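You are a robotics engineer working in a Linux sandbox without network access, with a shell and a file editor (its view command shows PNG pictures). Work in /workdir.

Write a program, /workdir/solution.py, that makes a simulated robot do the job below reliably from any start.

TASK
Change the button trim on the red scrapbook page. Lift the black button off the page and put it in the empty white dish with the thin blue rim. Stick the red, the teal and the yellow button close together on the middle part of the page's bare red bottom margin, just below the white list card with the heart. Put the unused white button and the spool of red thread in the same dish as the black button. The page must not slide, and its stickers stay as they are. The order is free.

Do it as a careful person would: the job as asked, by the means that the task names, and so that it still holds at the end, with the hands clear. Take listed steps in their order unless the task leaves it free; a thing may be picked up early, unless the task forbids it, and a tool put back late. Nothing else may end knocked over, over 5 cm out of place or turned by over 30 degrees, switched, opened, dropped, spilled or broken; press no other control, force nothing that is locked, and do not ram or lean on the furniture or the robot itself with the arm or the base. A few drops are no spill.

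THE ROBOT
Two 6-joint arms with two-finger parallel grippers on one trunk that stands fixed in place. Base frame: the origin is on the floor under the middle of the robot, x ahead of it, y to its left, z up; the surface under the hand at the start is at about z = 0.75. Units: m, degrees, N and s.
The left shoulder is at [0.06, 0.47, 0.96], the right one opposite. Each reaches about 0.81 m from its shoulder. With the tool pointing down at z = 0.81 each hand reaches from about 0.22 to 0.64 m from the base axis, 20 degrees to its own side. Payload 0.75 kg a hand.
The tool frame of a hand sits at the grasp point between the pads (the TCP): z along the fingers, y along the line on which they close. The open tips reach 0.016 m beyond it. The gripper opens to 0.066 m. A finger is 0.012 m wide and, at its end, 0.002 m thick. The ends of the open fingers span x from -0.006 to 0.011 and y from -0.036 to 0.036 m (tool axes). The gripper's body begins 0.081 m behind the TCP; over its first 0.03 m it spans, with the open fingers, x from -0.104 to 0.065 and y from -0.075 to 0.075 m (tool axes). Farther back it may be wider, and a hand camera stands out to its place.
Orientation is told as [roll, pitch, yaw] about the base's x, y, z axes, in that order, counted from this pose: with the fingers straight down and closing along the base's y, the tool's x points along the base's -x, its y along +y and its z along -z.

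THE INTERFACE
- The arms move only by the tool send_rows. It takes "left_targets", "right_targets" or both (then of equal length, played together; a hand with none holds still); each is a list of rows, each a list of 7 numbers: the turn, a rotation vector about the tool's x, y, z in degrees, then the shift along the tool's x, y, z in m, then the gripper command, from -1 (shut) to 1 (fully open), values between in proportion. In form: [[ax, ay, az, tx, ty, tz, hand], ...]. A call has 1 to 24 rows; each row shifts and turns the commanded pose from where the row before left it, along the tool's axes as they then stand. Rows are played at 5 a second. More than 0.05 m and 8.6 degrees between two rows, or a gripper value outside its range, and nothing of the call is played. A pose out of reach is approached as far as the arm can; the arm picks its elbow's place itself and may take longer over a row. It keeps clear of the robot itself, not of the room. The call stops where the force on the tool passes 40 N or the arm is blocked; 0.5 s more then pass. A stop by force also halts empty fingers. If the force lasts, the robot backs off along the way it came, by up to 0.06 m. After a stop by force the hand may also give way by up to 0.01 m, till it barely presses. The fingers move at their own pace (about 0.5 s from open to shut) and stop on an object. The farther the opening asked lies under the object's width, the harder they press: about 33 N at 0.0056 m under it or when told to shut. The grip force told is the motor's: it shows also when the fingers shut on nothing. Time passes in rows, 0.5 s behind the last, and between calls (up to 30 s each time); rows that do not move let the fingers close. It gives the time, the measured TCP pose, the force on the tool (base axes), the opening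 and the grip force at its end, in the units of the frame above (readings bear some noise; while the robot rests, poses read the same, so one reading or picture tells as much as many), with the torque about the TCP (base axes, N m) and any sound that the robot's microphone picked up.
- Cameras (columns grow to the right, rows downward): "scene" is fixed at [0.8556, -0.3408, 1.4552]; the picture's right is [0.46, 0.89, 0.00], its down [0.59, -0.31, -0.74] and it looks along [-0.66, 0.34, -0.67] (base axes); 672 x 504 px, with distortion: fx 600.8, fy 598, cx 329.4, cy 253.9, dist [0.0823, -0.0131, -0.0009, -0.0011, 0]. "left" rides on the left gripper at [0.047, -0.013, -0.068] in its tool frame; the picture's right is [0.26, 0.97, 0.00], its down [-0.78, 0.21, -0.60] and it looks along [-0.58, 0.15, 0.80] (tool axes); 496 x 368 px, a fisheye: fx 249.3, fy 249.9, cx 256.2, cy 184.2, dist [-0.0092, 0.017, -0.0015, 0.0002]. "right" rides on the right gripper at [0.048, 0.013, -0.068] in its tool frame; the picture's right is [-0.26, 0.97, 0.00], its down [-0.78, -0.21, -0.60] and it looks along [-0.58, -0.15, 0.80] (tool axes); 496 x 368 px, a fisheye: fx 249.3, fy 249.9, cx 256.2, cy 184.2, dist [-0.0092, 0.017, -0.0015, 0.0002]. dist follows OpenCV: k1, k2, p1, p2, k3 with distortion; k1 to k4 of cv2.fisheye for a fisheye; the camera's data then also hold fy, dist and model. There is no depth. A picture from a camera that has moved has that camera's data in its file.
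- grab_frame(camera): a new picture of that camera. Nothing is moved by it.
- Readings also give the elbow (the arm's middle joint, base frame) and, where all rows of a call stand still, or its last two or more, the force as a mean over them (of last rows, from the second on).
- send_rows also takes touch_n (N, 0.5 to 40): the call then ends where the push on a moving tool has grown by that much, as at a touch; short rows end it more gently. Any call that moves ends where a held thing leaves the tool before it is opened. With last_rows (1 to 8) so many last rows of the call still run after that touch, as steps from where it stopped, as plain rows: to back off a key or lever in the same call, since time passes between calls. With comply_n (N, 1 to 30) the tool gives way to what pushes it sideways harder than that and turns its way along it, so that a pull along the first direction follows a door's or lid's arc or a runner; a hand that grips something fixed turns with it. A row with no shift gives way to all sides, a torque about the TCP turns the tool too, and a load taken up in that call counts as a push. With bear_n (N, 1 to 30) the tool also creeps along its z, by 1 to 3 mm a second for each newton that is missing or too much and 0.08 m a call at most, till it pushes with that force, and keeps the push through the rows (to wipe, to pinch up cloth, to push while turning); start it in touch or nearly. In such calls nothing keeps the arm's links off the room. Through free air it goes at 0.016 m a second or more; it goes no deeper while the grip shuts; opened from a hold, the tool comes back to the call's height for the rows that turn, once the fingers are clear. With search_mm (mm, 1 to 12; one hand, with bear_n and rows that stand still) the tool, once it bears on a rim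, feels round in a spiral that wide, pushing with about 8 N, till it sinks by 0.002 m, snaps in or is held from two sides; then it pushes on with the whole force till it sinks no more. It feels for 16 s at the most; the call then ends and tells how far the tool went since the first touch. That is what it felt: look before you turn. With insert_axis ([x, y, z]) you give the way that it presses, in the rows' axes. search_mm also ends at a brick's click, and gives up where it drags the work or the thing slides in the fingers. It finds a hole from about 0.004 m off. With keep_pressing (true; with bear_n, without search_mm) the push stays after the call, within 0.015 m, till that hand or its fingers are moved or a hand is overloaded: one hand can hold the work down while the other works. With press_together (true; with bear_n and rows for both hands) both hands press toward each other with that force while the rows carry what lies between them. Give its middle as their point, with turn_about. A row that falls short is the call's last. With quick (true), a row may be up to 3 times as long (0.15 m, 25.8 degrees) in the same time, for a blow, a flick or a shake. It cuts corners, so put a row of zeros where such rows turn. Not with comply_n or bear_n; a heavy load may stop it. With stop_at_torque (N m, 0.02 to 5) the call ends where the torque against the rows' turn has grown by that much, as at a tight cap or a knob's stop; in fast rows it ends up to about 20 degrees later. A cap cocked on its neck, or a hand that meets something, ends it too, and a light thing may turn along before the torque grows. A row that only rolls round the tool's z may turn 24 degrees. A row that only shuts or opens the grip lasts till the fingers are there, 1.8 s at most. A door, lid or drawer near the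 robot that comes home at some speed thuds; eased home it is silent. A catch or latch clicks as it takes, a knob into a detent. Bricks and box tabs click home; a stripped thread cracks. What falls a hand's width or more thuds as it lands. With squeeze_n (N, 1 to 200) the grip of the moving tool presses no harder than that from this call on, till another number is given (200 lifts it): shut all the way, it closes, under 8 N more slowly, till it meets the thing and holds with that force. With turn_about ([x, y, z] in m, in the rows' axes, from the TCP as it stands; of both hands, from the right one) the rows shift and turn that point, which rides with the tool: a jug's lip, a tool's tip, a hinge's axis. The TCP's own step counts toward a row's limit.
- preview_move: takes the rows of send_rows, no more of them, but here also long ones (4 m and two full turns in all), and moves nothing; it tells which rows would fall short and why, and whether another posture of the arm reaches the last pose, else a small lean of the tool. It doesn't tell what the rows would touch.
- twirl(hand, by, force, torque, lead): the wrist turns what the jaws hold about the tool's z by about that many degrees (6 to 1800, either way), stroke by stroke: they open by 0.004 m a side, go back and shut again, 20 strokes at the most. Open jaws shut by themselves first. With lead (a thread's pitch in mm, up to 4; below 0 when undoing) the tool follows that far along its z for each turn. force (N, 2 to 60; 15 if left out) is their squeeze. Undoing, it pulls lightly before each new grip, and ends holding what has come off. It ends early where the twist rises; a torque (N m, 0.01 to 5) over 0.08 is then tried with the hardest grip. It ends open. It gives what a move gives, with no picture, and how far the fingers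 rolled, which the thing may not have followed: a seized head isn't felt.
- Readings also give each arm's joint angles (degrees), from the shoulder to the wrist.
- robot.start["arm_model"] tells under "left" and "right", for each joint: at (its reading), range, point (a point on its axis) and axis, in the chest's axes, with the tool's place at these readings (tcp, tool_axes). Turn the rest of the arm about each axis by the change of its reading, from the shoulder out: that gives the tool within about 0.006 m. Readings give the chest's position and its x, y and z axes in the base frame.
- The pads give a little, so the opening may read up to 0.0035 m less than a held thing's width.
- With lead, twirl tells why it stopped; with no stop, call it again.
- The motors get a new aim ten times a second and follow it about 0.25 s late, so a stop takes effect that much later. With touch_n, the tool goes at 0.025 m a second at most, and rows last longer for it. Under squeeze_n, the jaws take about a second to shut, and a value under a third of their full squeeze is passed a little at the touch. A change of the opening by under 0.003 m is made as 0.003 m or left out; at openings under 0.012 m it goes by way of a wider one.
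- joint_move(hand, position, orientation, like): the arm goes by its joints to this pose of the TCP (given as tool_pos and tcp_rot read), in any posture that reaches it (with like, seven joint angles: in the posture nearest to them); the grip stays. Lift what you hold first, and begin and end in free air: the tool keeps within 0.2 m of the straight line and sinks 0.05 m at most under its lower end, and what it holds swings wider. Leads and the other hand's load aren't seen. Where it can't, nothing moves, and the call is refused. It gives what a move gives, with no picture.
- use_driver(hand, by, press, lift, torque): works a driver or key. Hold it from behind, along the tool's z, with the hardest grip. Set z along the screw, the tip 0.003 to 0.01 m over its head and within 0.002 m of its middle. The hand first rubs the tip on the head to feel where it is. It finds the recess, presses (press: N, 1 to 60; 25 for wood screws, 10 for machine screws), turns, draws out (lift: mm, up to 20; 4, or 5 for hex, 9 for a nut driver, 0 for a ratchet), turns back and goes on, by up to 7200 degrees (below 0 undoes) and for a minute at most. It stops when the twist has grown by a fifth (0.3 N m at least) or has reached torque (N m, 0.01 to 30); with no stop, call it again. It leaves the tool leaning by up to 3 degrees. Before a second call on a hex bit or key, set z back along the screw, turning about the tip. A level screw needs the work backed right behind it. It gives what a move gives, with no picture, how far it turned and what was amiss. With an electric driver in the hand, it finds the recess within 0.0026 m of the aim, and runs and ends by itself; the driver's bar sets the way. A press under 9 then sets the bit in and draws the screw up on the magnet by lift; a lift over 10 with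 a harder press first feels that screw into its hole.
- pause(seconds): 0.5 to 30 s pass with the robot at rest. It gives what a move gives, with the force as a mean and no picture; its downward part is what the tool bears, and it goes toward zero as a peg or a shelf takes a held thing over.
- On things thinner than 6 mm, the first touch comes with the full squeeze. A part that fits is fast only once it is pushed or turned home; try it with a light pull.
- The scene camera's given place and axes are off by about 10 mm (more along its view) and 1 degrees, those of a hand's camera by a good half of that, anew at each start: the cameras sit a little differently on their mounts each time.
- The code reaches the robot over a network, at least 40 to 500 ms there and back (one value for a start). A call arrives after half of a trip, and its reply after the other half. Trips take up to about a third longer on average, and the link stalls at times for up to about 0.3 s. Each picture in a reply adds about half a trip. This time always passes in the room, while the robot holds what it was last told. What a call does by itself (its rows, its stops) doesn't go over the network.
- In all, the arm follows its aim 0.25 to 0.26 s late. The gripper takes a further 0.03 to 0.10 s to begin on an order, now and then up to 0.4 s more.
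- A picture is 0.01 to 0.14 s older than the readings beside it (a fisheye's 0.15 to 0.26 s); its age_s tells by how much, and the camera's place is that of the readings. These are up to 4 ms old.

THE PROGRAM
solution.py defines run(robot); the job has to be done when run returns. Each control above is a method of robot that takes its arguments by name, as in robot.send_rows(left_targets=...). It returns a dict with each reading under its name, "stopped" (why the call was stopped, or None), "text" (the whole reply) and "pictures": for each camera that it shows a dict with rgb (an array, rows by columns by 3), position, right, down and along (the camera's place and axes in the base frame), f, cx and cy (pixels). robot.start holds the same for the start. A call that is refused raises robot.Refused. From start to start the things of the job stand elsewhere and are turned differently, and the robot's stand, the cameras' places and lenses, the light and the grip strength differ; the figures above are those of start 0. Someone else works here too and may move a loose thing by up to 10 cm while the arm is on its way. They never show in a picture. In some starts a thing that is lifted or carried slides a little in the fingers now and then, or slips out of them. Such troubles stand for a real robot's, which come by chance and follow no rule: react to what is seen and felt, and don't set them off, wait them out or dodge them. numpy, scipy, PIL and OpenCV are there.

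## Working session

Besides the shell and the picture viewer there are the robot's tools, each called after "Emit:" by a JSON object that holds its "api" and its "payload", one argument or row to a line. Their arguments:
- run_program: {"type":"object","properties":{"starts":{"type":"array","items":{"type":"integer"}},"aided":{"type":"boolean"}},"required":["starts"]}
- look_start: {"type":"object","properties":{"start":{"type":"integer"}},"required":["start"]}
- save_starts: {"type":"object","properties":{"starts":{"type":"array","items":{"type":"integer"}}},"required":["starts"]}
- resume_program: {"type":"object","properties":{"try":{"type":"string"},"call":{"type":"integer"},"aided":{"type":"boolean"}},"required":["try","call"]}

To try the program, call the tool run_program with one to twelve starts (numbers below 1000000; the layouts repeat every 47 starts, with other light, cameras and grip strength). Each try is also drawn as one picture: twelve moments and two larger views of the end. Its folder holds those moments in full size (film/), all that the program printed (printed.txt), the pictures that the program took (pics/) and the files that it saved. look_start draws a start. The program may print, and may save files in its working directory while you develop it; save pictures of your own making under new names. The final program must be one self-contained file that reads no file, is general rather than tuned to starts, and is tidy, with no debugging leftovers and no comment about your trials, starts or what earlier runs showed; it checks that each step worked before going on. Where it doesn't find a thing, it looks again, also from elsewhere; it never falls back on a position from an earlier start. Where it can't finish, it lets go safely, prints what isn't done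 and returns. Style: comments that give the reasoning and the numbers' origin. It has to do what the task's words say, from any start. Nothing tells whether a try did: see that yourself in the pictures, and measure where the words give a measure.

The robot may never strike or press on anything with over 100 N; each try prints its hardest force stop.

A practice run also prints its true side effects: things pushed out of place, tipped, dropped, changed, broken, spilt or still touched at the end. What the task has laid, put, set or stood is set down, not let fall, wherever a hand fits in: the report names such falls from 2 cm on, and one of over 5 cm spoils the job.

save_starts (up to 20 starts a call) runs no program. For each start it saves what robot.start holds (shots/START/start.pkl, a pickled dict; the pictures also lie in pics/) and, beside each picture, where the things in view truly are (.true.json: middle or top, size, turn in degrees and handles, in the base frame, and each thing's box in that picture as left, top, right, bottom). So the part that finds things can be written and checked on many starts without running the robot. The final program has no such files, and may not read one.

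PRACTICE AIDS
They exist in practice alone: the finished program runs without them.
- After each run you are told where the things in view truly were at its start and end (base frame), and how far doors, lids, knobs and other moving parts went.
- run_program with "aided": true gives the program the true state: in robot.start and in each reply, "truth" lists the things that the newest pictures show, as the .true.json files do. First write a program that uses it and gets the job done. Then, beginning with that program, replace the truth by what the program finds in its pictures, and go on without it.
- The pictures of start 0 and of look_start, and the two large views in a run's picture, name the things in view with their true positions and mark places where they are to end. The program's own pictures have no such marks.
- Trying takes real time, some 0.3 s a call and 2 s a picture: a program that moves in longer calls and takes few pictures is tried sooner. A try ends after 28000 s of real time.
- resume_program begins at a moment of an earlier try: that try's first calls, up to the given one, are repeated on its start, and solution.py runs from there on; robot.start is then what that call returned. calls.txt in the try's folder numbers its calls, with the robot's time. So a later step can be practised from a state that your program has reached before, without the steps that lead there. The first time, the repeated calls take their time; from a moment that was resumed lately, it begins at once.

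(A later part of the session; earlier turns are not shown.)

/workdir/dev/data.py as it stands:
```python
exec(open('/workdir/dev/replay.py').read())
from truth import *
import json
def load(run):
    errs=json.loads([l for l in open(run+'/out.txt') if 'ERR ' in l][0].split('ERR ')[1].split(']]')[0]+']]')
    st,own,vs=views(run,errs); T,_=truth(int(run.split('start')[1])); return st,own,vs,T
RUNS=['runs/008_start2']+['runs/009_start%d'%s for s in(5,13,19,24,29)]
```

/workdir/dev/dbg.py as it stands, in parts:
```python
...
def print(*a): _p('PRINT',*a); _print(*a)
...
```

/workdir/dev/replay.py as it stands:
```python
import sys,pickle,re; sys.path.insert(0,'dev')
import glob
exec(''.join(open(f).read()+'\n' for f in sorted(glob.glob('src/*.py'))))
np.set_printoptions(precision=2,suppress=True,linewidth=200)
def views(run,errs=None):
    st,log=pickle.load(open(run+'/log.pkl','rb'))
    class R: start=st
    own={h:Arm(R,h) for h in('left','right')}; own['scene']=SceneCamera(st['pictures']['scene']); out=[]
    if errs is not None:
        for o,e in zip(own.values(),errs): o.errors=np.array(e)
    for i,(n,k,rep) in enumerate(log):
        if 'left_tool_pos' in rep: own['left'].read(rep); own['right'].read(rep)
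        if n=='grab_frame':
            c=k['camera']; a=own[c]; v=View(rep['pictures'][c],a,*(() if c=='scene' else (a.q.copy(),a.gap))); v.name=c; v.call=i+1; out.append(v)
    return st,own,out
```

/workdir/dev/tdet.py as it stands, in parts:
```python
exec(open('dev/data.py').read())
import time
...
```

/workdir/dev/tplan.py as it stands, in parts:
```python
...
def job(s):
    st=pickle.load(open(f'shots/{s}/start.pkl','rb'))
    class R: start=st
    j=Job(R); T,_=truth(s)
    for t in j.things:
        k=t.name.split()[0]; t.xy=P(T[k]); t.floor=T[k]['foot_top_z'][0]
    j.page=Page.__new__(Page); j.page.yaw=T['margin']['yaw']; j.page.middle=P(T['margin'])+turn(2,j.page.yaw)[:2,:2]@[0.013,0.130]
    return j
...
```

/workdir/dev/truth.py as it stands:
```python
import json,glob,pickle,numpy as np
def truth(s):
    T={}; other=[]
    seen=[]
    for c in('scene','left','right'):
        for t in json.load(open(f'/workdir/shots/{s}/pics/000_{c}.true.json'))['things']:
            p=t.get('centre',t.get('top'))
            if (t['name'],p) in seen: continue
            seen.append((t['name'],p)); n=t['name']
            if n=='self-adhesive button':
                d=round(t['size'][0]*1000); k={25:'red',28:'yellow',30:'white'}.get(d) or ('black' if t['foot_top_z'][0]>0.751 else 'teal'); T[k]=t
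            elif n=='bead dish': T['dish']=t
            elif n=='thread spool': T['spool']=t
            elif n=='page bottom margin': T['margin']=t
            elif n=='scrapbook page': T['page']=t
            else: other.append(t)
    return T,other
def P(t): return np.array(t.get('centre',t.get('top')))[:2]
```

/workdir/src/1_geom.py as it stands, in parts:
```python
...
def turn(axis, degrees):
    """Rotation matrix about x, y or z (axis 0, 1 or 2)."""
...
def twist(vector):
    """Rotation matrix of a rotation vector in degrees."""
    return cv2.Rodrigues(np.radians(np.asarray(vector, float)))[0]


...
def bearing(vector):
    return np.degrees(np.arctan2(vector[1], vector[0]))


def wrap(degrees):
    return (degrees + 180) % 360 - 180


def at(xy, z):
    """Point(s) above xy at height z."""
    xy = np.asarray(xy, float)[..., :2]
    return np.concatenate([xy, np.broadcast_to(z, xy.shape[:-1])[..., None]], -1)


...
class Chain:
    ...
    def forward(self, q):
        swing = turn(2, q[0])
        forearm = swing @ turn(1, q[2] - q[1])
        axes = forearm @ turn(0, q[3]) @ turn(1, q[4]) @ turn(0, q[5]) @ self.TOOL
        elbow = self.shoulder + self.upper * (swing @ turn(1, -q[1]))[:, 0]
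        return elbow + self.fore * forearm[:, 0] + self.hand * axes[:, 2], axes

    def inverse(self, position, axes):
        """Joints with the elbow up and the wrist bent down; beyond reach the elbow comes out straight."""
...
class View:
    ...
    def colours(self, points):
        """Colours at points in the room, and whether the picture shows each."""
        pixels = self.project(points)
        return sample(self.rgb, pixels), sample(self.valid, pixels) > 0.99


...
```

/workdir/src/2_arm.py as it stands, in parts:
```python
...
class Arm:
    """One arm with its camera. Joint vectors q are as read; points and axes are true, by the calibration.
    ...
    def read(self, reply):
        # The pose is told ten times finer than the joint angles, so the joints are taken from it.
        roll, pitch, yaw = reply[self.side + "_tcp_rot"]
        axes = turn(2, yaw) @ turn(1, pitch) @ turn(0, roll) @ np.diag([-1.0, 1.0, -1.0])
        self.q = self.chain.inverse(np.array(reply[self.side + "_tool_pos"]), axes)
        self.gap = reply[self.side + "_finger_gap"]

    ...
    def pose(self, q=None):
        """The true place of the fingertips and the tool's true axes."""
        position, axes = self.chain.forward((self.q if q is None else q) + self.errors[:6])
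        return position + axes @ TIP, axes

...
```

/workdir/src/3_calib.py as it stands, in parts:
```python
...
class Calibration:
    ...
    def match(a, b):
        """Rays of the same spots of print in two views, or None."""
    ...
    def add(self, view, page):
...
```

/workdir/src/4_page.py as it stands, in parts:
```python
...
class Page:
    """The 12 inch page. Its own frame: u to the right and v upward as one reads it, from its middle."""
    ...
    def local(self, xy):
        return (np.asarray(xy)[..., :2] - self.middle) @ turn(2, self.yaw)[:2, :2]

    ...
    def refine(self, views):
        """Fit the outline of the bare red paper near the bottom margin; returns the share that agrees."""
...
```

```bash
cd /workdir && cat > dev/trace.py <<'E'
exec(open('dev/replay.py').read())
import json
run=sys.argv[1]; lo,hi=int(sys.argv[2]),int(sys.argv[3])
errs=json.loads([l for l in open(run+'/out.txt') if 'ERR ' in l][0].split('ERR ')[1].split(']]')[0]+']]')
st,log=pickle.load(open(run+'/log.pkl','rb'))
class R: start=st
A={h:Arm(R,h) for h in('left','right')}; cmd={}
for (h,a),e in zip(A.items(),errs): a.errors=np.array(e); cmd[h]=a.chain.forward(a.q)
for i,(n,k,rep) in enumerate(log):
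    if n!='send_rows':
        if lo<=i+1<=hi: print(i+1,n,k)
        continue
    h='left' if 'left_targets' in k else 'right'; a=A[h]; p,M=cmd[h]
    for r in k[h+'_targets']: p=p+M@np.array(r[3:6]); M=M@twist(r[:3])
    a.read(rep); cmd[h]=a.chain.forward(a.q) if rep['stopped'] or 'out of reach' in rep['text'] else (p,M)
    if lo<=i+1<=hi:
        c=a.chain.inverse(p,M)
        print(i+1,h[0],'n%2d'%len(k[h+'_targets']),'t%.1f'%rep['time'],'tip',(a.tip*1e3).round(1),'cmd-tip',((a.pose(c)[0]-a.tip)*1e3).round(1),'lag',c-a.q,'F',rep[h+'_ft_force'],'gap %.1f'%(a.gap*1e3),rep['stopped'] or '',[l for l in rep['text'].split('\n') if 'sound' in l or 'heard' in l] or '')
E
python3 dev/trace.py runs/011_start13 94 189 | cut -c1-190
```

```text
94 grab_frame {'camera': 'left'}
95 l n 2 t235.5 tip [389.2 -69.4 750.9] cmd-tip [-1.5  2.1 -5.1] lag [ 0.02 -0.32  0.28 -0.13 -0.06  0.09] F [4.5, -4.0, 5.0] gap 26.9  
96 l n 8 t238.0 tip [386.8 -67.  771.1] cmd-tip [ 2.  -2.  17.9] lag [ 0.05  1.92  0.43  0.09  0.25 -0.3 ] F [13.1, -19.8, -9.3] gap 26.9  
97 l n12 t241.3 tip [514.4  51.  789.3] cmd-tip [ 2.6  2.5 -3.2] lag [ 0.29 -0.34 -0.01 -0.07 -0.35  0.23] F [-20.7, 13.9, 2.8] gap 26.9  
98 grab_frame {'camera': 'left'}
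99 l n 7 t244.9 tip [517.1  53.3 765.3] cmd-tip [-0.8  4.4 -9.1] lag [ 0.25 -0.63  0.47 -0.09 -0.41  0.24] F [4.8, -4.2, 3.7] gap 26.9  
100 grab_frame {'camera': 'left'}
101 l n 2 t247.3 tip [517.8  51.1 763.2] cmd-tip [-1.7  2.3 -7.8] lag [-0.03 -0.53  0.39  0.2  -0.49  0.04] F [2.6, 0.1, 6.0] gap 26.9  
102 l n22 t253.1 tip [515.6  52.5 752.1] cmd-tip [ -7.    6.2 -22.5] lag [-0.06 -1.92  0.18  0.89  0.03 -0.18] F [0.7, 1.4, 13.0] gap 26.9  
103 l n 4 t255.5 tip [515.4  52.6 752.2] cmd-tip [-0.2  1.4  0. ] lag [0.02 0.15 0.17 0.46 0.06 0.24] F [5.9, -4.9, -0.4] gap 26.9  
104 l n 2 t257.3 tip [513.9  53.1 751.1] cmd-tip [1.3 0.9 1. ] lag [ 0.06  0.12 -0.04  0.43 -0.01 -0.13] F [16.2, -11.0, -0.3] gap 33.9  
105 l n 9 t260.6 tip [513.9  53.7 782.9] cmd-tip [ 3.3 -0.8 15.8] lag [ 0.08  1.7   0.38  0.11 -0.07 -0.1 ] F [18.6, -12.8, -8.1] gap 33.9  
106 grab_frame {'camera': 'left'}
107 l n19 t266.5 tip [213.4 170.  787.5] cmd-tip [ 0.9 -0.4 -3.6] lag [ 0.09 -0.92 -0.49  0.02  0.09  0.14] F [-7.6, 9.3, 4.8] gap 33.9  
108 grab_frame {'camera': 'left'}
109 l n 7 t269.5 tip [213.4 170.9 767.2] cmd-tip [-4.   3.6 -6.9] lag [-0.22 -1.01  0.26  0.21 -0.35 -0.4 ] F [4.3, -3.4, 5.2] gap 33.9  
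110 grab_frame {'camera': 'left'}
111 l n 5 t271.9 tip [220.9 163.7 770.3] cmd-tip [ 0.9 -2.2  5.1] lag [-0.16  0.97  0.18 -0.22 -0.14  0.02] F [7.2, -4.5, -7.4] gap 33.9  
112 l n 4 t273.7 tip [219.6 163.4 768.8] cmd-tip [-3.4  2.4 -5.5] lag [-0.16 -0.86  0.19 -0.13 -0.15  0.21] F [1.6, 0.7, 6.2] gap 33.9  
113 l n13 t277.2 tip [213.9 168.7 755.9] cmd-tip [-4.4  3.8 -7.6] lag [-0.14 -1.27  0.1   0.19 -0.07 -0.27] F [1.4, 0.9, 5.0] gap 33.9  
114 l n 3 t278.6 tip [213.6 168.8 755.8] cmd-tip [-5.3  4.9 -9.9] lag [-0.13 -1.68  0.13  0.07 -0.13 -0.16] F [0.9, 1.1, 4.9] gap 33.9  
115 l n 3 t280.1 tip [213.5 168.9 755.6] cmd-tip [ -6.3   5.9 -11.9] lag [-0.13 -2.07  0.1   0.13 -0.1  -0.23] F [0.6, 1.3, 4.9] gap 33.9  
116 l n 3 t281.6 tip [213.4 168.9 755.5] cmd-tip [ -7.2   6.9 -13.9] lag [-0.11 -2.44  0.09  0.16 -0.08 -0.26] F [0.7, 1.9, 4.7] gap 33.9  
117 l n 3 t283.1 tip [213.3 169.  755.4] cmd-tip [ -8.1   7.8 -15.8] lag [-0.11 -2.8   0.06  0.2  -0.06 -0.31] F [-0.5, 1.5, 4.5] gap 33.9  
118 l n 3 t284.7 tip [213.3 169.1 755.5] cmd-tip [ -9.    8.6 -17.8] lag [-0.12 -3.14  0.12  0.01 -0.16 -0.13] F [0.3, 1.8, 3.7] gap 33.9  
119 grab_frame {'camera': 'left'}
120 l n 2 t287.8 tip [210.9 168.9 755.8] cmd-tip [ -6.5   8.8 -18. ] lag [ 0.16 -3.18  0.07 -0.19 -0.37  0.37] F [0.4, 0.8, 5.8] gap 0.0  
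121 l n 2 t289.3 tip [211.3 169.  755.9] cmd-tip [ -6.9   8.8 -18.2] lag [ 0.16 -3.22  0.12 -0.41 -0.36  0.59] F [-6.2, 4.6, 5.9] gap 8.0  
122 l n11 t292.4 tip [217.1 165.  808.7] cmd-tip [-1.5  1.9 -6.2] lag [ 0.11 -1.3  -0.32  0.24  0.4  -0.72] F [-2.7, 1.4, -10.3] gap 8.0  
123 l n12 t295.7 tip [194.  203.  883.9] cmd-tip [ -3.5   4.3 -11.5] lag [-0.1  -1.81  0.43  0.44 -0.27 -1.21] F [8.6, -9.1, -2.5] gap 65.9  
124 grab_frame {'camera': 'left'}
125 grab_frame {'camera': 'scene'}
126 l n11 t301.2 tip [215.1 164.2 792.9] cmd-tip [ -4.9   3.9 -16.9] lag [-0.01 -3.42 -0.68  0.1   0.3  -0.07] F [-7.6, 9.0, 4.9] gap 33.1  
127 grab_frame {'camera': 'left'}
128 l n 7 t304.2 tip [216.2 163.8 766. ] cmd-tip [ -4.1   6.7 -17.3] lag [ 0.25 -3.22 -0.46  0.3  -0.09 -0.4 ] F [-8.0, 7.0, 6.6] gap 33.1  
129 grab_frame {'camera': 'left'}
130 l n 4 t306.5 tip [223.1 161.  764.5] cmd-tip [-3.   2.1 -8.6] lag [-0.25 -1.49 -0.12 -0.13 -0.36 -0.11] F [1.8, -0.2, -8.1] gap 33.1  
131 l n 4 t308.2 tip [220.4 161.3 763.1] cmd-tip [ -8.8   6.5 -17.2] lag [-0.16 -3.11 -0.04 -0.34  0.1   0.2 ] F [-6.3, 8.3, 4.9] gap 33.1  
132 l n 9 t311.0 tip [215.6 164.2 753.9] cmd-tip [ -8.6   8.  -17.2] lag [ 0.05 -3.13  0.02 -0.24  0.14  0.26] F [-6.6, 5.0, 4.3] gap 33.1  
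133 l n 2 t312.3 tip [215.5 164.2 753.4] cmd-tip [ -8.9   8.5 -17.6] lag [ 0.06 -3.2   0.04 -0.2   0.15  0.12] F [-2.0, 2.6, 5.8] gap 33.1  
134 l n 2 t313.6 tip [215.6 164.9 752.7] cmd-tip [ -9.5   8.2 -17.8] lag [ 0.02 -3.29  0.04 -0.37  0.2   0.34] F [-5.1, 4.5, 5.6] gap 33.1  
135 grab_frame {'camera': 'left'}
136 l n 2 t315.8 tip [214.9 165.  752.2] cmd-tip [ -8.8   8.1 -17.4] lag [ 0.02 -3.13  0.12 -0.46 -0.01  0.11] F [1.7, 1.7, 6.8] gap 23.7  
137 l n 8 t318.4 tip [216.7 166.3 780.7] cmd-tip [-6.8  5.5 -8.2] lag [ 0.08 -1.44  0.3   0.06  0.64 -0.16] F [5.5, -4.4, -9.0] gap 23.8  
138 l n17 t322.7 tip [513.8  78.4 783.4] cmd-tip [ -3.7   8.5 -28.2] lag [ 0.34 -2.74 -0.18  0.7  -0.15 -0.12] F [-17.0, 9.6, 3.3] gap 23.8  
139 grab_frame {'camera': 'left'}
140 l n 6 t326.1 tip [519.   78.8 765.5] cmd-tip [ -3.5   7.6 -28.3] lag [ 0.25 -2.81 -0.28  0.63 -0.51  0.2 ] F [-16.5, 10.5, 5.2] gap 23.8  
141 grab_frame {'camera': 'left'}
142 l n 3 t328.7 tip [515.5  74.9 765. ] cmd-tip [ -7.3   6.8 -28.7] lag [-0.   -2.69 -0.04  0.79 -0.16 -0.2 ] F [-9.5, 7.8, 4.6] gap 23.8  
143 l n22 t334.6 tip [512.2  74.3 753.4] cmd-tip [-13.   12.9 -42.8] lag [ 0.13 -3.72  0.68  0.94 -0.49  0.07] F [-18.1, 11.6, 13.9] gap 23.8  
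144 l n 8 t337.8 tip [512.7  73.1 758. ] cmd-tip [-0.   5.9 -7.6] lag [ 0.2  -0.37  0.41  1.06 -0.34 -0.42] F [22.3, -13.8, -7.1] gap 23.8  
145 l n 2 t339.8 tip [512.7  73.3 758.4] cmd-tip [-0.   5.7 -8. ] lag [ 0.17 -0.41  0.42  1.07 -0.44 -0.69] F [14.2, -8.9, -7.5] gap 30.7  
146 l n 6 t342.5 tip [514.1  73.7 788.4] cmd-tip [-2.   5.8 -7.9] lag [ 0.16 -0.34  0.51  0.96  0.1  -0.47] F [17.5, -11.9, -7.8] gap 30.7  
147 grab_frame {'camera': 'left'}
148 l n 8 t346.3 tip [513.1  73.7 786.5] cmd-tip [ -5.    6.1 -27.7] lag [ 0.04 -2.69 -0.11  0.7  -0.3  -0.13] F [-17.1, 12.5, 3.1] gap 33.8  
149 grab_frame {'camera': 'left'}
150 l n 7 t349.9 tip [510.8  73.8 768.8] cmd-tip [ -7.4  11.7 -32.8] lag [ 0.36 -2.9   0.37  0.93 -0.15 -0.42] F [0.1, -0.8, 4.0] gap 33.8  
151 grab_frame {'camera': 'left'}
152 l n 2 t352.3 tip [514.4  73.1 766.5] cmd-tip [ -6.8   8.4 -31.5] lag [-0.01 -2.81  0.35  0.98 -0.89 -0.63] F [-3.3, 3.8, 4.8] gap 33.8  
153 l n 2 t354.1 tip [516.5  73.1 763.9] cmd-tip [ -6.8   8.  -29.8] lag [ 0.05 -2.66  0.36  0.59 -0.73 -0.22] F [-7.0, 6.4, 4.9] gap 33.8  
154 l n 9 t357.4 tip [515.7  74.7 755.4] cmd-tip [ -9.2   8.6 -31.2] lag [ 0.05 -2.81  0.28  0.67 -0.19 -0.44] F [0.0, 0.7, 4.7] gap 33.8  
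155 l n 3 t359.4 tip [514.1  74.  752.6] cmd-tip [ -8.1   9.7 -30. ] lag [ 0.08 -2.62  0.31  1.25 -0.29 -0.82] F [-3.1, 3.1, 5.9] gap 33.8  
156 grab_frame {'camera': 'left'}
157 l n 2 t362.3 tip [513.9  74.7 751.2] cmd-tip [ -7.9   9.  -28.6] lag [ 0.1  -2.55  0.25  0.98 -0.17 -0.55] F [-0.4, 1.6, 4.4] gap 23.8  
158 l n 9 t365.6 tip [513.1  75.  780. ] cmd-tip [ 0.1  5.3 -6. ] lag [ 0.13 -0.3   0.22  1.55 -0.08 -1.08] F [7.2, -6.1, -7.7] gap 23.8  
159 l n 7 t368.5 tip [519.9  81.4 786.4] cmd-tip [ -3.8   7.1 -27.8] lag [ 0.22 -2.87 -0.56  0.81  0.08  0.07] F [-20.0, 11.3, 3.5] gap 23.8  
160 grab_frame {'camera': 'left'}
161 l n 6 t371.8 tip [519.6  77.8 761.5] cmd-tip [ -5.6   5.3 -26.1] lag [-0.05 -2.46 -0.03  0.59 -0.56 -0.09] F [-20.4, 12.7, 5.8] gap 23.8  
162 grab_frame {'camera': 'left'}
163 l n 2 t374.3 tip [521.   76.  760.6] cmd-tip [ -5.4   5.5 -26.1] lag [-0.09 -2.28  0.27  0.7  -0.92 -0.21] F [-19.4, 11.2, 6.0] gap 23.8  
164 l n21 t380.1 tip [520.6  75.7 750.9] cmd-tip [-13.1  10.6 -39.3] lag [-0.02 -3.52  0.28  1.06 -0.   -0.38] F [5.0, -1.5, 9.3] gap 23.8  
165 l n 7 t383.0 tip [521.2  75.4 755.6] cmd-tip [-0.8  3.3 -5.8] lag [ 0.02 -0.25  0.39  0.71 -0.35 -0.06] F [11.0, -6.3, -8.6] gap 23.8  
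166 l n 2 t385.0 tip [521.5  74.2 757.6] cmd-tip [-1.2  4.4 -7.8] lag [ 0.06 -0.43  0.35  0.91 -0.24 -0.24] F [4.2, -4.4, -6.8] gap 30.9  
167 l n 6 t387.6 tip [522.4  74.3 787.1] cmd-tip [-2.6  5.7 -7.7] lag [ 0.06 -0.31  0.42  1.29  0.31 -0.88] F [21.0, -14.6, -7.9] gap 30.9  
168 grab_frame {'camera': 'left'}
169 l n12 t392.2 tip [378.3 133.5 790.5] cmd-tip [ -4.2   4.9 -22.6] lag [-0.11 -3.   -0.56  1.18 -0.35 -1.05] F [-9.9, 8.5, 5.4] gap 30.9  
170 grab_frame {'camera': 'left'}
171 l n 7 t395.2 tip [377.9 131.4 767.4] cmd-tip [ -6.2   7.1 -23.6] lag [-0.07 -2.98 -0.44  1.68 -0.27 -1.28] F [-4.6, 4.8, 4.9] gap 30.9  
172 grab_frame {'camera': 'left'}
173 l n 2 t397.1 tip [381.4 131.5 765.6] cmd-tip [ -5.    6.3 -22.7] lag [-0.06 -2.86 -0.3   0.99 -0.63 -0.64] F [-7.7, 8.0, 5.8] gap 30.9  
174 l n 2 t398.4 tip [381.5 131.5 764.4] cmd-tip [ -5.    6.1 -23.2] lag [-0.17 -2.88 -0.26  1.   -0.93 -0.85] F [-10.5, 8.0, 6.1] gap 30.9  
175 l n 9 t401.1 tip [380.5 132.3 755.3] cmd-tip [ -8.3   8.4 -24.8] lag [-0.02 -3.07 -0.22  1.49 -0.17 -1.47] F [-4.3, 3.5, 4.5] gap 30.9  
176 l n 3 t402.6 tip [379.3 134.1 752.1] cmd-tip [ -7.9   7.1 -23.4] lag [-0.01 -2.94 -0.09  0.55 -0.31 -0.47] F [-10.4, 8.3, 4.9] gap 30.9  
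177 grab_frame {'camera': 'left'}
178 l n 2 t404.8 tip [379.6 132.4 752.7] cmd-tip [ -8.2   8.8 -23.9] lag [ 0.07 -2.92 -0.05  1.18 -0.19 -0.89] F [-9.7, 6.0, 4.9] gap 21.9  
179 l n 9 t407.6 tip [381.4 133.6 786.8] cmd-tip [ -3.4   5.4 -10.3] lag [ 0.11 -1.04  0.2   1.06  0.01 -1.05] F [13.6, -9.3, -8.1] gap 21.9  
180 l n12 t410.9 tip [514.9  20.  785.6] cmd-tip [ -6.2   4.7 -30.4] lag [-0.24 -2.88 -0.33  1.01 -0.17 -1.07] F [-18.6, 15.2, 4.4] gap 21.9  
181 grab_frame {'camera': 'left'}
182 l n 6 t414.2 tip [513.7  18.  765.7] cmd-tip [ -6.2   4.5 -30.2] lag [-0.16 -2.86 -0.09  0.09 -0.77  0.11] F [-13.3, 11.5, 6.0] gap 21.9  
183 grab_frame {'camera': 'left'}
184 l n 2 t416.7 tip [516.2  16.5 765. ] cmd-tip [ -6.2   4.9 -30.5] lag [-0.14 -2.83 -0.01  0.09 -0.81 -0.06] F [-11.7, 10.9, 5.8] gap 21.9  
185 l n22 t422.6 tip [514.9  16.3 753. ] cmd-tip [-12.2  11.4 -43.9] lag [-0.02 -3.81  0.3   0.38 -0.16 -0.12] F [-6.9, 8.2, 12.3] gap 21.9  
186 l n 8 t425.8 tip [514.6  15.1 756.2] cmd-tip [ 0.2  2.2 -2.9] lag [ 0.09 -0.08  0.37  0.15 -0.36  0.34] F [0.7, -1.5, -8.0] gap 21.9  
187 l n 2 t427.7 tip [515.3  14.7 758.2] cmd-tip [-0.4  2.6 -4.9] lag [ 0.14 -0.24  0.47 -0.24 -0.41  0.59] F [8.5, -6.8, -8.0] gap 29.0  
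188 l n 6 t430.4 tip [515.9  14.9 790.2] cmd-tip [-1.   4.5 -8.3] lag [ 0.18 -0.6   0.07  0.65  0.42 -0.6 ] F [16.4, -13.8, -7.6] gap 29.0  
189 grab_frame {'camera': 'left'}
```

```bash
cd /workdir && python3 - <<'E'
import pickle,glob,collections,re
st,log=pickle.load(open('runs/011_start13/log.pkl','rb'))
for i in (112,113,114): print(log[i][2]['text'][:1500].split('right_tool_pos')[0][:60]); print('\n'.join(l for l in log[i][2]['text'].split('\n') if not re.match(r'(left|right)_|time|chest',l))); print(log[i][2].keys())
C=collections.Counter()
for f in glob.glob('runs/*/log.pkl'):
    st,log=pickle.load(open(f,'rb'))
    for n,k,r in log:
        for l in r.get('text','').split('\n'):
            if not re.match(r'(left|right)_|time|chest',l): C[n,re.sub(r'-?\d+\.?\d*','#',l)]+=1
for k,v in C.most_common(): print(v,k)
E
```

```text
time: 277.2
left_tool_pos: [0.2161, 0.178, 0.7661]
left_tcp_
left joints allow a turn about the tool's z of: [170.0, -130.0]
dict_keys(['stopped', 'text', 'time', 'left_tool_pos', 'left_tcp_rot', 'left_ft_force', 'left_moment', 'left_finger_gap', 'left_grip_force', 'left_joint angles', 'left_elbow', 'right_tool_pos', 'right_tcp_rot', 'right_ft_force', 'right_moment', 'right_finger_gap', 'right_grip_force', 'right_joint angles', 'right_elbow', "left joints allow a turn about the tool's z of", 'chest position', 'chest axes', 'pictures'])
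time: 278.6
left_tool_pos: [0.2159, 0.1781, 0.766]
left_tcp_
left joints allow a turn about the tool's z of: [170.0, -130.0]
dict_keys(['stopped', 'text', 'time', 'left_tool_pos', 'left_tcp_rot', 'left_ft_force', 'left_moment', 'left_finger_gap', 'left_grip_force', 'left_joint angles', 'left_elbow', 'right_tool_pos', 'right_tcp_rot', 'right_ft_force', 'right_moment', 'right_finger_gap', 'right_grip_force', 'right_joint angles', 'right_elbow', "left joints allow a turn about the tool's z of", 'chest position', 'chest axes', 'pictures'])
time: 280.1
left_tool_pos: [0.2158, 0.1782, 0.7658]
left_tcp
left joints allow a turn about the tool's z of: [170.0, -130.0]
dict_keys(['stopped', 'text', 'time', 'left_tool_pos', 'left_tcp_rot', 'left_ft_force', 'left_moment', 'left_finger_gap', 'left_grip_force', 'left_joint angles', 'left_elbow', 'right_tool_pos', 'right_tcp_rot', 'right_ft_force', 'right_moment', 'right_finger_gap', 'right_grip_force', 'right_joint angles', 'right_elbow', "left joints allow a turn about the tool's z of", 'chest position', 'chest axes', 'pictures'])
610 ('send_rows', "left joints allow a turn about the tool's z of: [#, #]")
458 ('grab_frame', 'taken')
385 ('send_rows', "right joints allow a turn about the tool's z of: [#, #]")
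119 ('go', '')
112 ('send_rows', 'stops so far: #, the hardest at # N')
49 ('look left', '')
47 ('look right', '')
11 ('look scene', '')
2 ('send_rows', 'stopped in row # (left hand): the force on the tool passed its limit at # N (the readings are from after the stop); the commanded pose is now the measured one')
1 ('send_rows', "right hand out of reach, approached as far as the arm can: row # (row #: the arm would meet the robot's body; short by # m and # degrees)")
```

```bash
cd /workdir && python3 - <<'E'
exec(open('dev/data.py').read())
st,own,vs,T=load('runs/011_start13')
page=Page(vs[:13]); page.refine(vs[:13]); print(page.middle,page.yaw)
ims=[]
for v in [v for v in vs if v.call in (33,35,40,98)]:
    uv=np.stack(np.meshgrid(np.arange(-0.085,0.005,0.0002),np.arange(-0.035,-0.125,-0.0002)),-1)
    xy=page.middle+uv@turn(2,page.yaw)[:2,:2].T
    im,ok=v.colours(at(xy,0.753)); im=np.ascontiguousarray(np.clip(im*1.4,0,255).astype(np.uint8))
    for u in range(-80,1,10): cv2.putText(im,str(u),(int((u+85)/0.2)-12,12),0,0.35,(0,255,0)); cv2.line(im,(int((u+85)/0.2),14),(int((u+85)/0.2),22),(0,255,0))
    for w in range(-40,-121,-10): cv2.putText(im,str(w),(0,int((-35-w)/0.2)+4),0,0.35,(0,255,0))
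    tip,ax=v.owner.pose(v.q); print(v.call,page.local(tip)*1e3,tip[2],wrap(bearing(ax[:,2])-page.yaw-90))
    ims.append(im)
cv2.imwrite('pics/m1.png',np.hstack(ims)[...,::-1])
import glob
seen=set()
for s in (13,16,17,18,19,22,25):
    T,o=truth(s); m=T['margin']; M=turn(2,m['yaw'])[:2,:2]; c=P(m)+M@[0.013,0.13]
    for t in o+[T['black']]:
        uv=(P(t)-c)@M
        if abs(uv).max()<0.16 and t['name'] not in seen: seen.add(t['name']); print(t['name'],(uv*1e3).round(),t.get('size'),t.get('foot_top_z'),t.get('yaw'))
E
```

```text
[0.64 0.03] 264.92312550179196
33 [-38.12 -82.64] 0.781157599966769 -5.32248147645123
35 [-35.35 -79.16] 0.7698600124458949 -6.055897545455764
40 [-37.01 -78.52] 0.7530145217157297 -5.81598691088368
98 [ -11.88 -130.38] 0.7892954844674721 -74.09774281908352
short piece of twine [-52. -60.] None None None
ticket booth sticker [111.  -4.] [0.055, 0.04, 0.002] [0.755, 0.757] -90.0
heart sticker [-16. -45.] [0.027, 0.025, 0.0] [0.752, 0.752] -90.0
long piece of twine [ 62. -13.] None None None
self-adhesive button [-39. -79.] [0.023, 0.023, 0.005] [0.752, 0.757] -70.0
```

View /workdir/pics/m1.png

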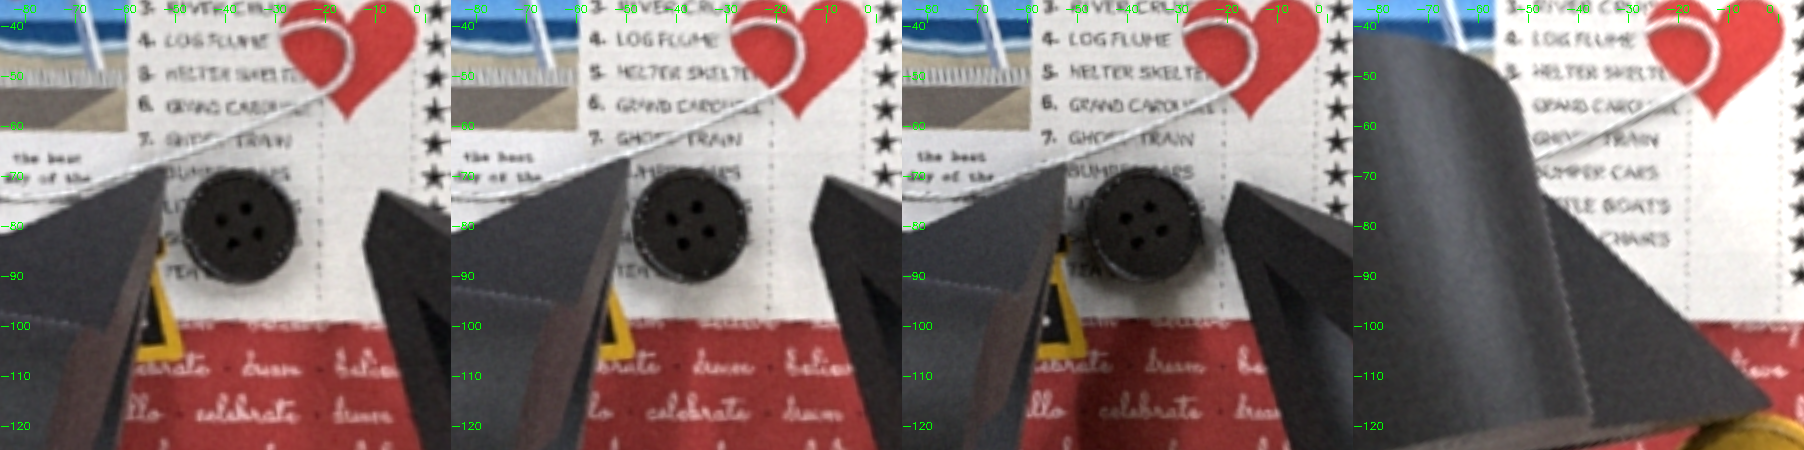

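```bash
cd /workdir && for r in 010_start0:34:45 011_start1:33:43 011_start13:33:43; do IFS=: read a b c <<< $r; echo $a; python3 dev/trace.py runs/$a $b $c | cut -c1-170; done; grep -E "centre|sink|grip|relax|TOOK|PUT|aim" runs/011_start1/out.txt | head -64 | cut -c1-120
```

```text
010_start0
34 grab_frame {'camera': 'left'}
35 l n 8 t96.0 tip [578.   29.3 768.7] cmd-tip [-0.9  3.6 -7. ] lag [ 0.12 -0.31  0.6   0.32 -0.24 -0.22] F [5.0, -7.2, 4.0] gap 31.8  
36 grab_frame {'camera': 'left'}
37 l n 2 t97.1 tip [577.6  29.9 763.1] cmd-tip [ 0.7  1.3 -2.2] lag [ 0.13  0.01  0.55  0.35 -0.71 -0.31] F [-13.8, 12.6, 5.4] gap 31.8  
38 l n 2 t98.2 tip [578.2  29.3 761.4] cmd-tip [ 0.6  0.4 -1.3] lag [ 0.12  0.2   0.82  0.33 -1.09 -0.29] F [-18.0, 17.6, 5.9] gap 31.8  
39 l n 6 t100.0 tip [578.   29.6 757.3] cmd-tip [-0.6  1.4 -3.5] lag [ 0.13  0.07  0.82  0.03 -0.79  0.22] F [-18.6, 18.0, 5.0] gap 31.8  
40 l n 3 t101.1 tip [578.1  29.6 757. ] cmd-tip [-1.2  1.9 -5.5] lag [ 0.12 -0.07  0.87  0.03 -0.79  0.22] F [-7.8, 7.3, 5.1] gap 31.8  
41 l n 3 t102.3 tip [578.3  28.9 756.9] cmd-tip [-1.8  3.1 -7.3] lag [ 0.12 -0.27  0.7  -0.02 -0.38 -0.06] F [1.3, -1.9, 3.7] gap 31.8  
42 l n 3 t103.5 tip [577.3  29.8 752.8] cmd-tip [-1.2  2.6 -5. ] lag [ 0.12 -0.02  0.84  0.11 -0.56 -0.23] F [-8.1, 7.8, 4.8] gap 31.8  
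43 grab_frame {'camera': 'left'}
44 l n 2 t105.0 tip [577.8  30.9 752.5] cmd-tip [-1.6  1.5 -4.7] lag [-0.04  0.02  1.    0.6  -0.77 -0.34] F [-6.2, 6.5, 5.8] gap 22.0  
45 l n 7 t107.0 tip [573.1  33.1 759.6] cmd-tip [ 2.7 -2.7 24.1] lag [-0.04  2.72  1.32  0.39 -0.37 -0.22] F [23.0, -23.3, -11.0] gap 22.0  
011_start1
33 grab_frame {'camera': 'left'}
34 l n 6 t98.6 tip [568.1  81.5 766.9] cmd-tip [-0.7  3.3 -7.3] lag [ 0.27 -0.4   0.57 -0.07 -0.65  0.21] F [-2.5, 1.0, 5.2] gap 32.0  
35 grab_frame {'camera': 'left'}
36 l n 2 t100.1 tip [570.8  79.9 765.6] cmd-tip [-0.6  2.3 -6.7] lag [ 0.08 -0.55  0.21  0.42 -0.31 -0.08] F [1.0, -3.2, 3.6] gap 32.0  
37 l n 2 t101.4 tip [570.4  80.  763.7] cmd-tip [-0.   1.8 -5.6] lag [ 0.09 -0.42  0.35  0.57 -0.63 -0.25] F [-12.0, 10.9, 5.5] gap 32.0  
38 l n 7 t103.6 tip [570.1  80.5 758.2] cmd-tip [-1.7  3.1 -8.6] lag [ 0.06 -0.66  0.28  0.35 -0.14  0.05] F [0.9, -1.4, 6.1] gap 32.0  
39 l n 4 t105.3 tip [568.3  82.3 753.1] cmd-tip [-0.7  2.  -6.6] lag [ 0.01 -0.58  0.18  0.63 -0.29 -0.33] F [-7.6, 6.7, 5.1] gap 32.0  
40 grab_frame {'camera': 'left'}
41 l n 2 t107.3 tip [569.3  82.9 753.3] cmd-tip [-1.7  1.4 -6.8] lag [-0.03 -0.57  0.15  0.24 -0.19  0.13] F [-11.8, 11.7, 5.9] gap 21.9  
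42 l n 9 t110.0 tip [565.4  85.8 774.6] cmd-tip [ 3.5 -4.6 22.4] lag [-0.02  2.16  0.22 -0.31 -0.14  0.75] F [9.7, -8.8, -9.3] gap 21.9  
43 l n21 t115.2 tip [476.9  80.4 794. ] cmd-tip [ 1.4 -1.8 16.4] lag [-0.08  1.95  0.53  0.16 -0.04 -0.39] F [15.3, -14.3, -7.5] gap 21.9  
011_start13
33 grab_frame {'camera': 'left'}
34 l n 5 t107.5 tip [567.5  69.9 769.9] cmd-tip [ 2.5 -0.2 -1.1] lag [ 0.02 -0.38 -0.27  0.89 -0.4  -0.95] F [-16.5, 15.0, 4.4] gap 32.0  
35 grab_frame {'camera': 'left'}
36 l n 2 t109.9 tip [570.1  68.8 768.9] cmd-tip [ 2.4  0.3 -1. ] lag [ 0.11 -0.16  0.15  0.84 -0.81 -0.85] F [-17.0, 15.6, 5.7] gap 32.0  
37 l n11 t113.5 tip [570.1  69.9 759.9] cmd-tip [-0.8  2.2 -5.8] lag [ 0.08 -0.43  0.24  0.23 -0.25  0.13] F [-1.4, 1.6, 4.7] gap 32.0  
38 l n 5 t116.0 tip [569.6  71.1 756.6] cmd-tip [-1.3  2.  -7.3] lag [ 0.09 -0.56  0.21 -0.02 -0.3   0.5 ] F [6.3, -5.2, 4.9] gap 32.0  
39 l n 3 t118.0 tip [568.3  71.5 753. ] cmd-tip [-0.4  2.  -5.2] lag [ 0.07 -0.45  0.11  0.3  -0.16 -0.27] F [-9.7, 8.0, 6.3] gap 32.0  
40 grab_frame {'camera': 'left'}
41 l n 2 t120.9 tip [569.2  72.1 753.1] cmd-tip [-1.3  1.3 -5.3] lag [ 0.02 -0.38  0.22  0.07 -0.23 -0.05] F [-6.0, 5.5, 5.6] gap 21.8  
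42 l n 9 t124.2 tip [569.2  73.1 779.2] cmd-tip [ 2.3 -3.  19.2] lag [ 0.01  1.84  0.08 -0.5   0.32  1.  ] F [18.3, -16.9, -8.8] gap 21.8  
43 l n21 t130.0 tip [471.1  71.6 792.4] cmd-tip [ 0.7 -2.4 15.1] lag [ 0.01  1.85  0.63 -0.46 -0.24  0.34] F [16.3, -16.1, -5.3] gap 21.8  
  35    99   centre black button d[-0.6  0.4]
  37   101   aim miss 0.6 h 9.6 q [-43.  25.  53.  26.  35. 131.]
  39   105   sink -1.0 tip [568.3  82.3 753.1]
  40   105   centre black button d[0.4 0. ]
  41   107   grip 0.0 -> 21.9 tip [569.3  82.9 753.3]
  42   110 TOOK black button hold [-1.1 -0.   1.3]
  48   127   centre black button d[-0.2 -0.4]
  49   129   aim miss 0.9 h 14.2 q [-43.  44.  88. -45.  47. -64.]
  53   134   sink -0.8 tip [311.9  79.3 767.6]
  54   136   relax tip [311.9  79.3 767.6]
  55   137   grip 29.3 -> 28.8 tip [311.9  79.2 767.7]
  57   139 PUT black button at [307.5  77. ] uv [ -14.1 -339.4] dish [18.5 12. ]
  62   150   centre white button d[1.4 1. ]
  64   153   aim miss 0.4 h 9.4 q [ 22.  53. 110.  62.  31.  58.]
  66   156   sink -0.8 tip [ 388.6 -230.9  751.7]
  67   156   centre white button d[0.  0.2]
  68   158   grip 0.0 -> 28.8 tip [ 387.9 -231.6  751.1]
  69   160 TOOK white button hold [ 0.2 -0.   1.4]
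  73   166   centre white button dNone
  75   169   aim miss 1.2 h 11.0 q [53. 31. 62. 40. 52. 89.]
  77   172   sink -0.0 tip [307.3  49.  768.1]
  78   173   relax tip [306.8  48.3 767.8]
  79   176   grip 36.3 -> 36.8 tip [306.2  48.1 768. ]
  81   178 PUT white button at [303.   49.5] uv [  13.7 -341.9] dish [ 16.  -13.5]
  86   192   centre yellow button d[1. 1.]
  91   197   aim miss 0.7 h 7.3 q [-46.  36.  76. -44.  33. -96.]
  94   201   sink 0.2 tip [387.3  16.2 752.7]
  95   201   centre yellow button d[-0.4 -0.2]
  96   203   grip 0.0 -> 26.9 tip [387.5  16.7 752.2]
  97   205 TOOK yellow button hold [-1.2  0.   1.9]
 101   210   centre yellow button d[0.  0.2]
 105   216   aim miss 0.4 h 9.4 q [ -35.   28.   59.  -37.   37. -110.]
 107   223   relax tip [517.6  60.7 751.9]
 108   224   grip 34.3 -> 34.0 tip [517.1  61.1 751.7]
 110   227 PUT yellow button at [517.  61.] uv [ -15. -129.] dish [230.  -2.]
 114   234   centre red button d[0.8 1.2]
 115   236   aim miss 0.6 h 20.1 q [-19.  57. 118. -71.  30. -45.]
 117   243   sink 0.5 tip [365.6 256.1 753. ]
 118   243   centre red button d[-0.2 -0.2]
 119   244   grip 0.0 -> 23.9 tip [365.4 256.2 752.9]
 120   247 TOOK red button hold [-1.4  0.1  2.5]
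 124   253   centre red button d[6.2 1.2]
 128   258   aim miss 0.4 h 10.5 q [-29.  25.  54. -43.  52. -87.]
 130   265   relax tip [516.5  86.8 753.7]
 131   266   grip 31.3 -> 30.8 tip [516.2  88.2 752.6]
 133   269 PUT red button at [515.8  87.7] uv [ -42.7 -133.3] dish [228.8  24.7]
 137   275   centre teal button d[-0.6 -1. ]
 139   279   aim miss 0.1 h 16.7 q [-32.  49. 100. -56.  32. -67.]
 141   283   sink -0.3 tip [379.2 155.  752.2]
 142   283   centre teal button d[0.2 0.2]
 143   285   grip 0.0 -> 21.9 tip [378.8 155.1 751.8]
 144   288 TOOK teal button hold [-2.  0.  1.]
 148   293   centre teal button d[ 0.2 -0.4]
 151   297   aim miss 0.3 h 12.0 q [ -38.   26.   55.  -31.   35. -124.]
 153   304   relax tip [517.3  29.6 752. ]
 154   306   grip 29.3 -> 29.0 tip [517.5  29.9 752. ]
 156   308 PUT teal button at [516.8  31. ] uv [  14.  -128.5] dish [228.8 -31. ]
 161   322   centre spool d[1.6 1.8]
 162   323   aim miss 0.7 h 12.0 q [ 40.  52. 104.  57.  33.  72.]
 164   328   sink -0.4 tip [ 326.2 -118.4  767.6]
 165   328   centre spool d[ 0. -0.]
 166   330   grip 0.0 -> 23.0 tip [ 326.1 -117.7  767.7]
 167   332   grip 31.0 -> 31.1 tip [ 326.  -117.8  767.5]
 175   342   centre spool d[0.4 1.2]
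```

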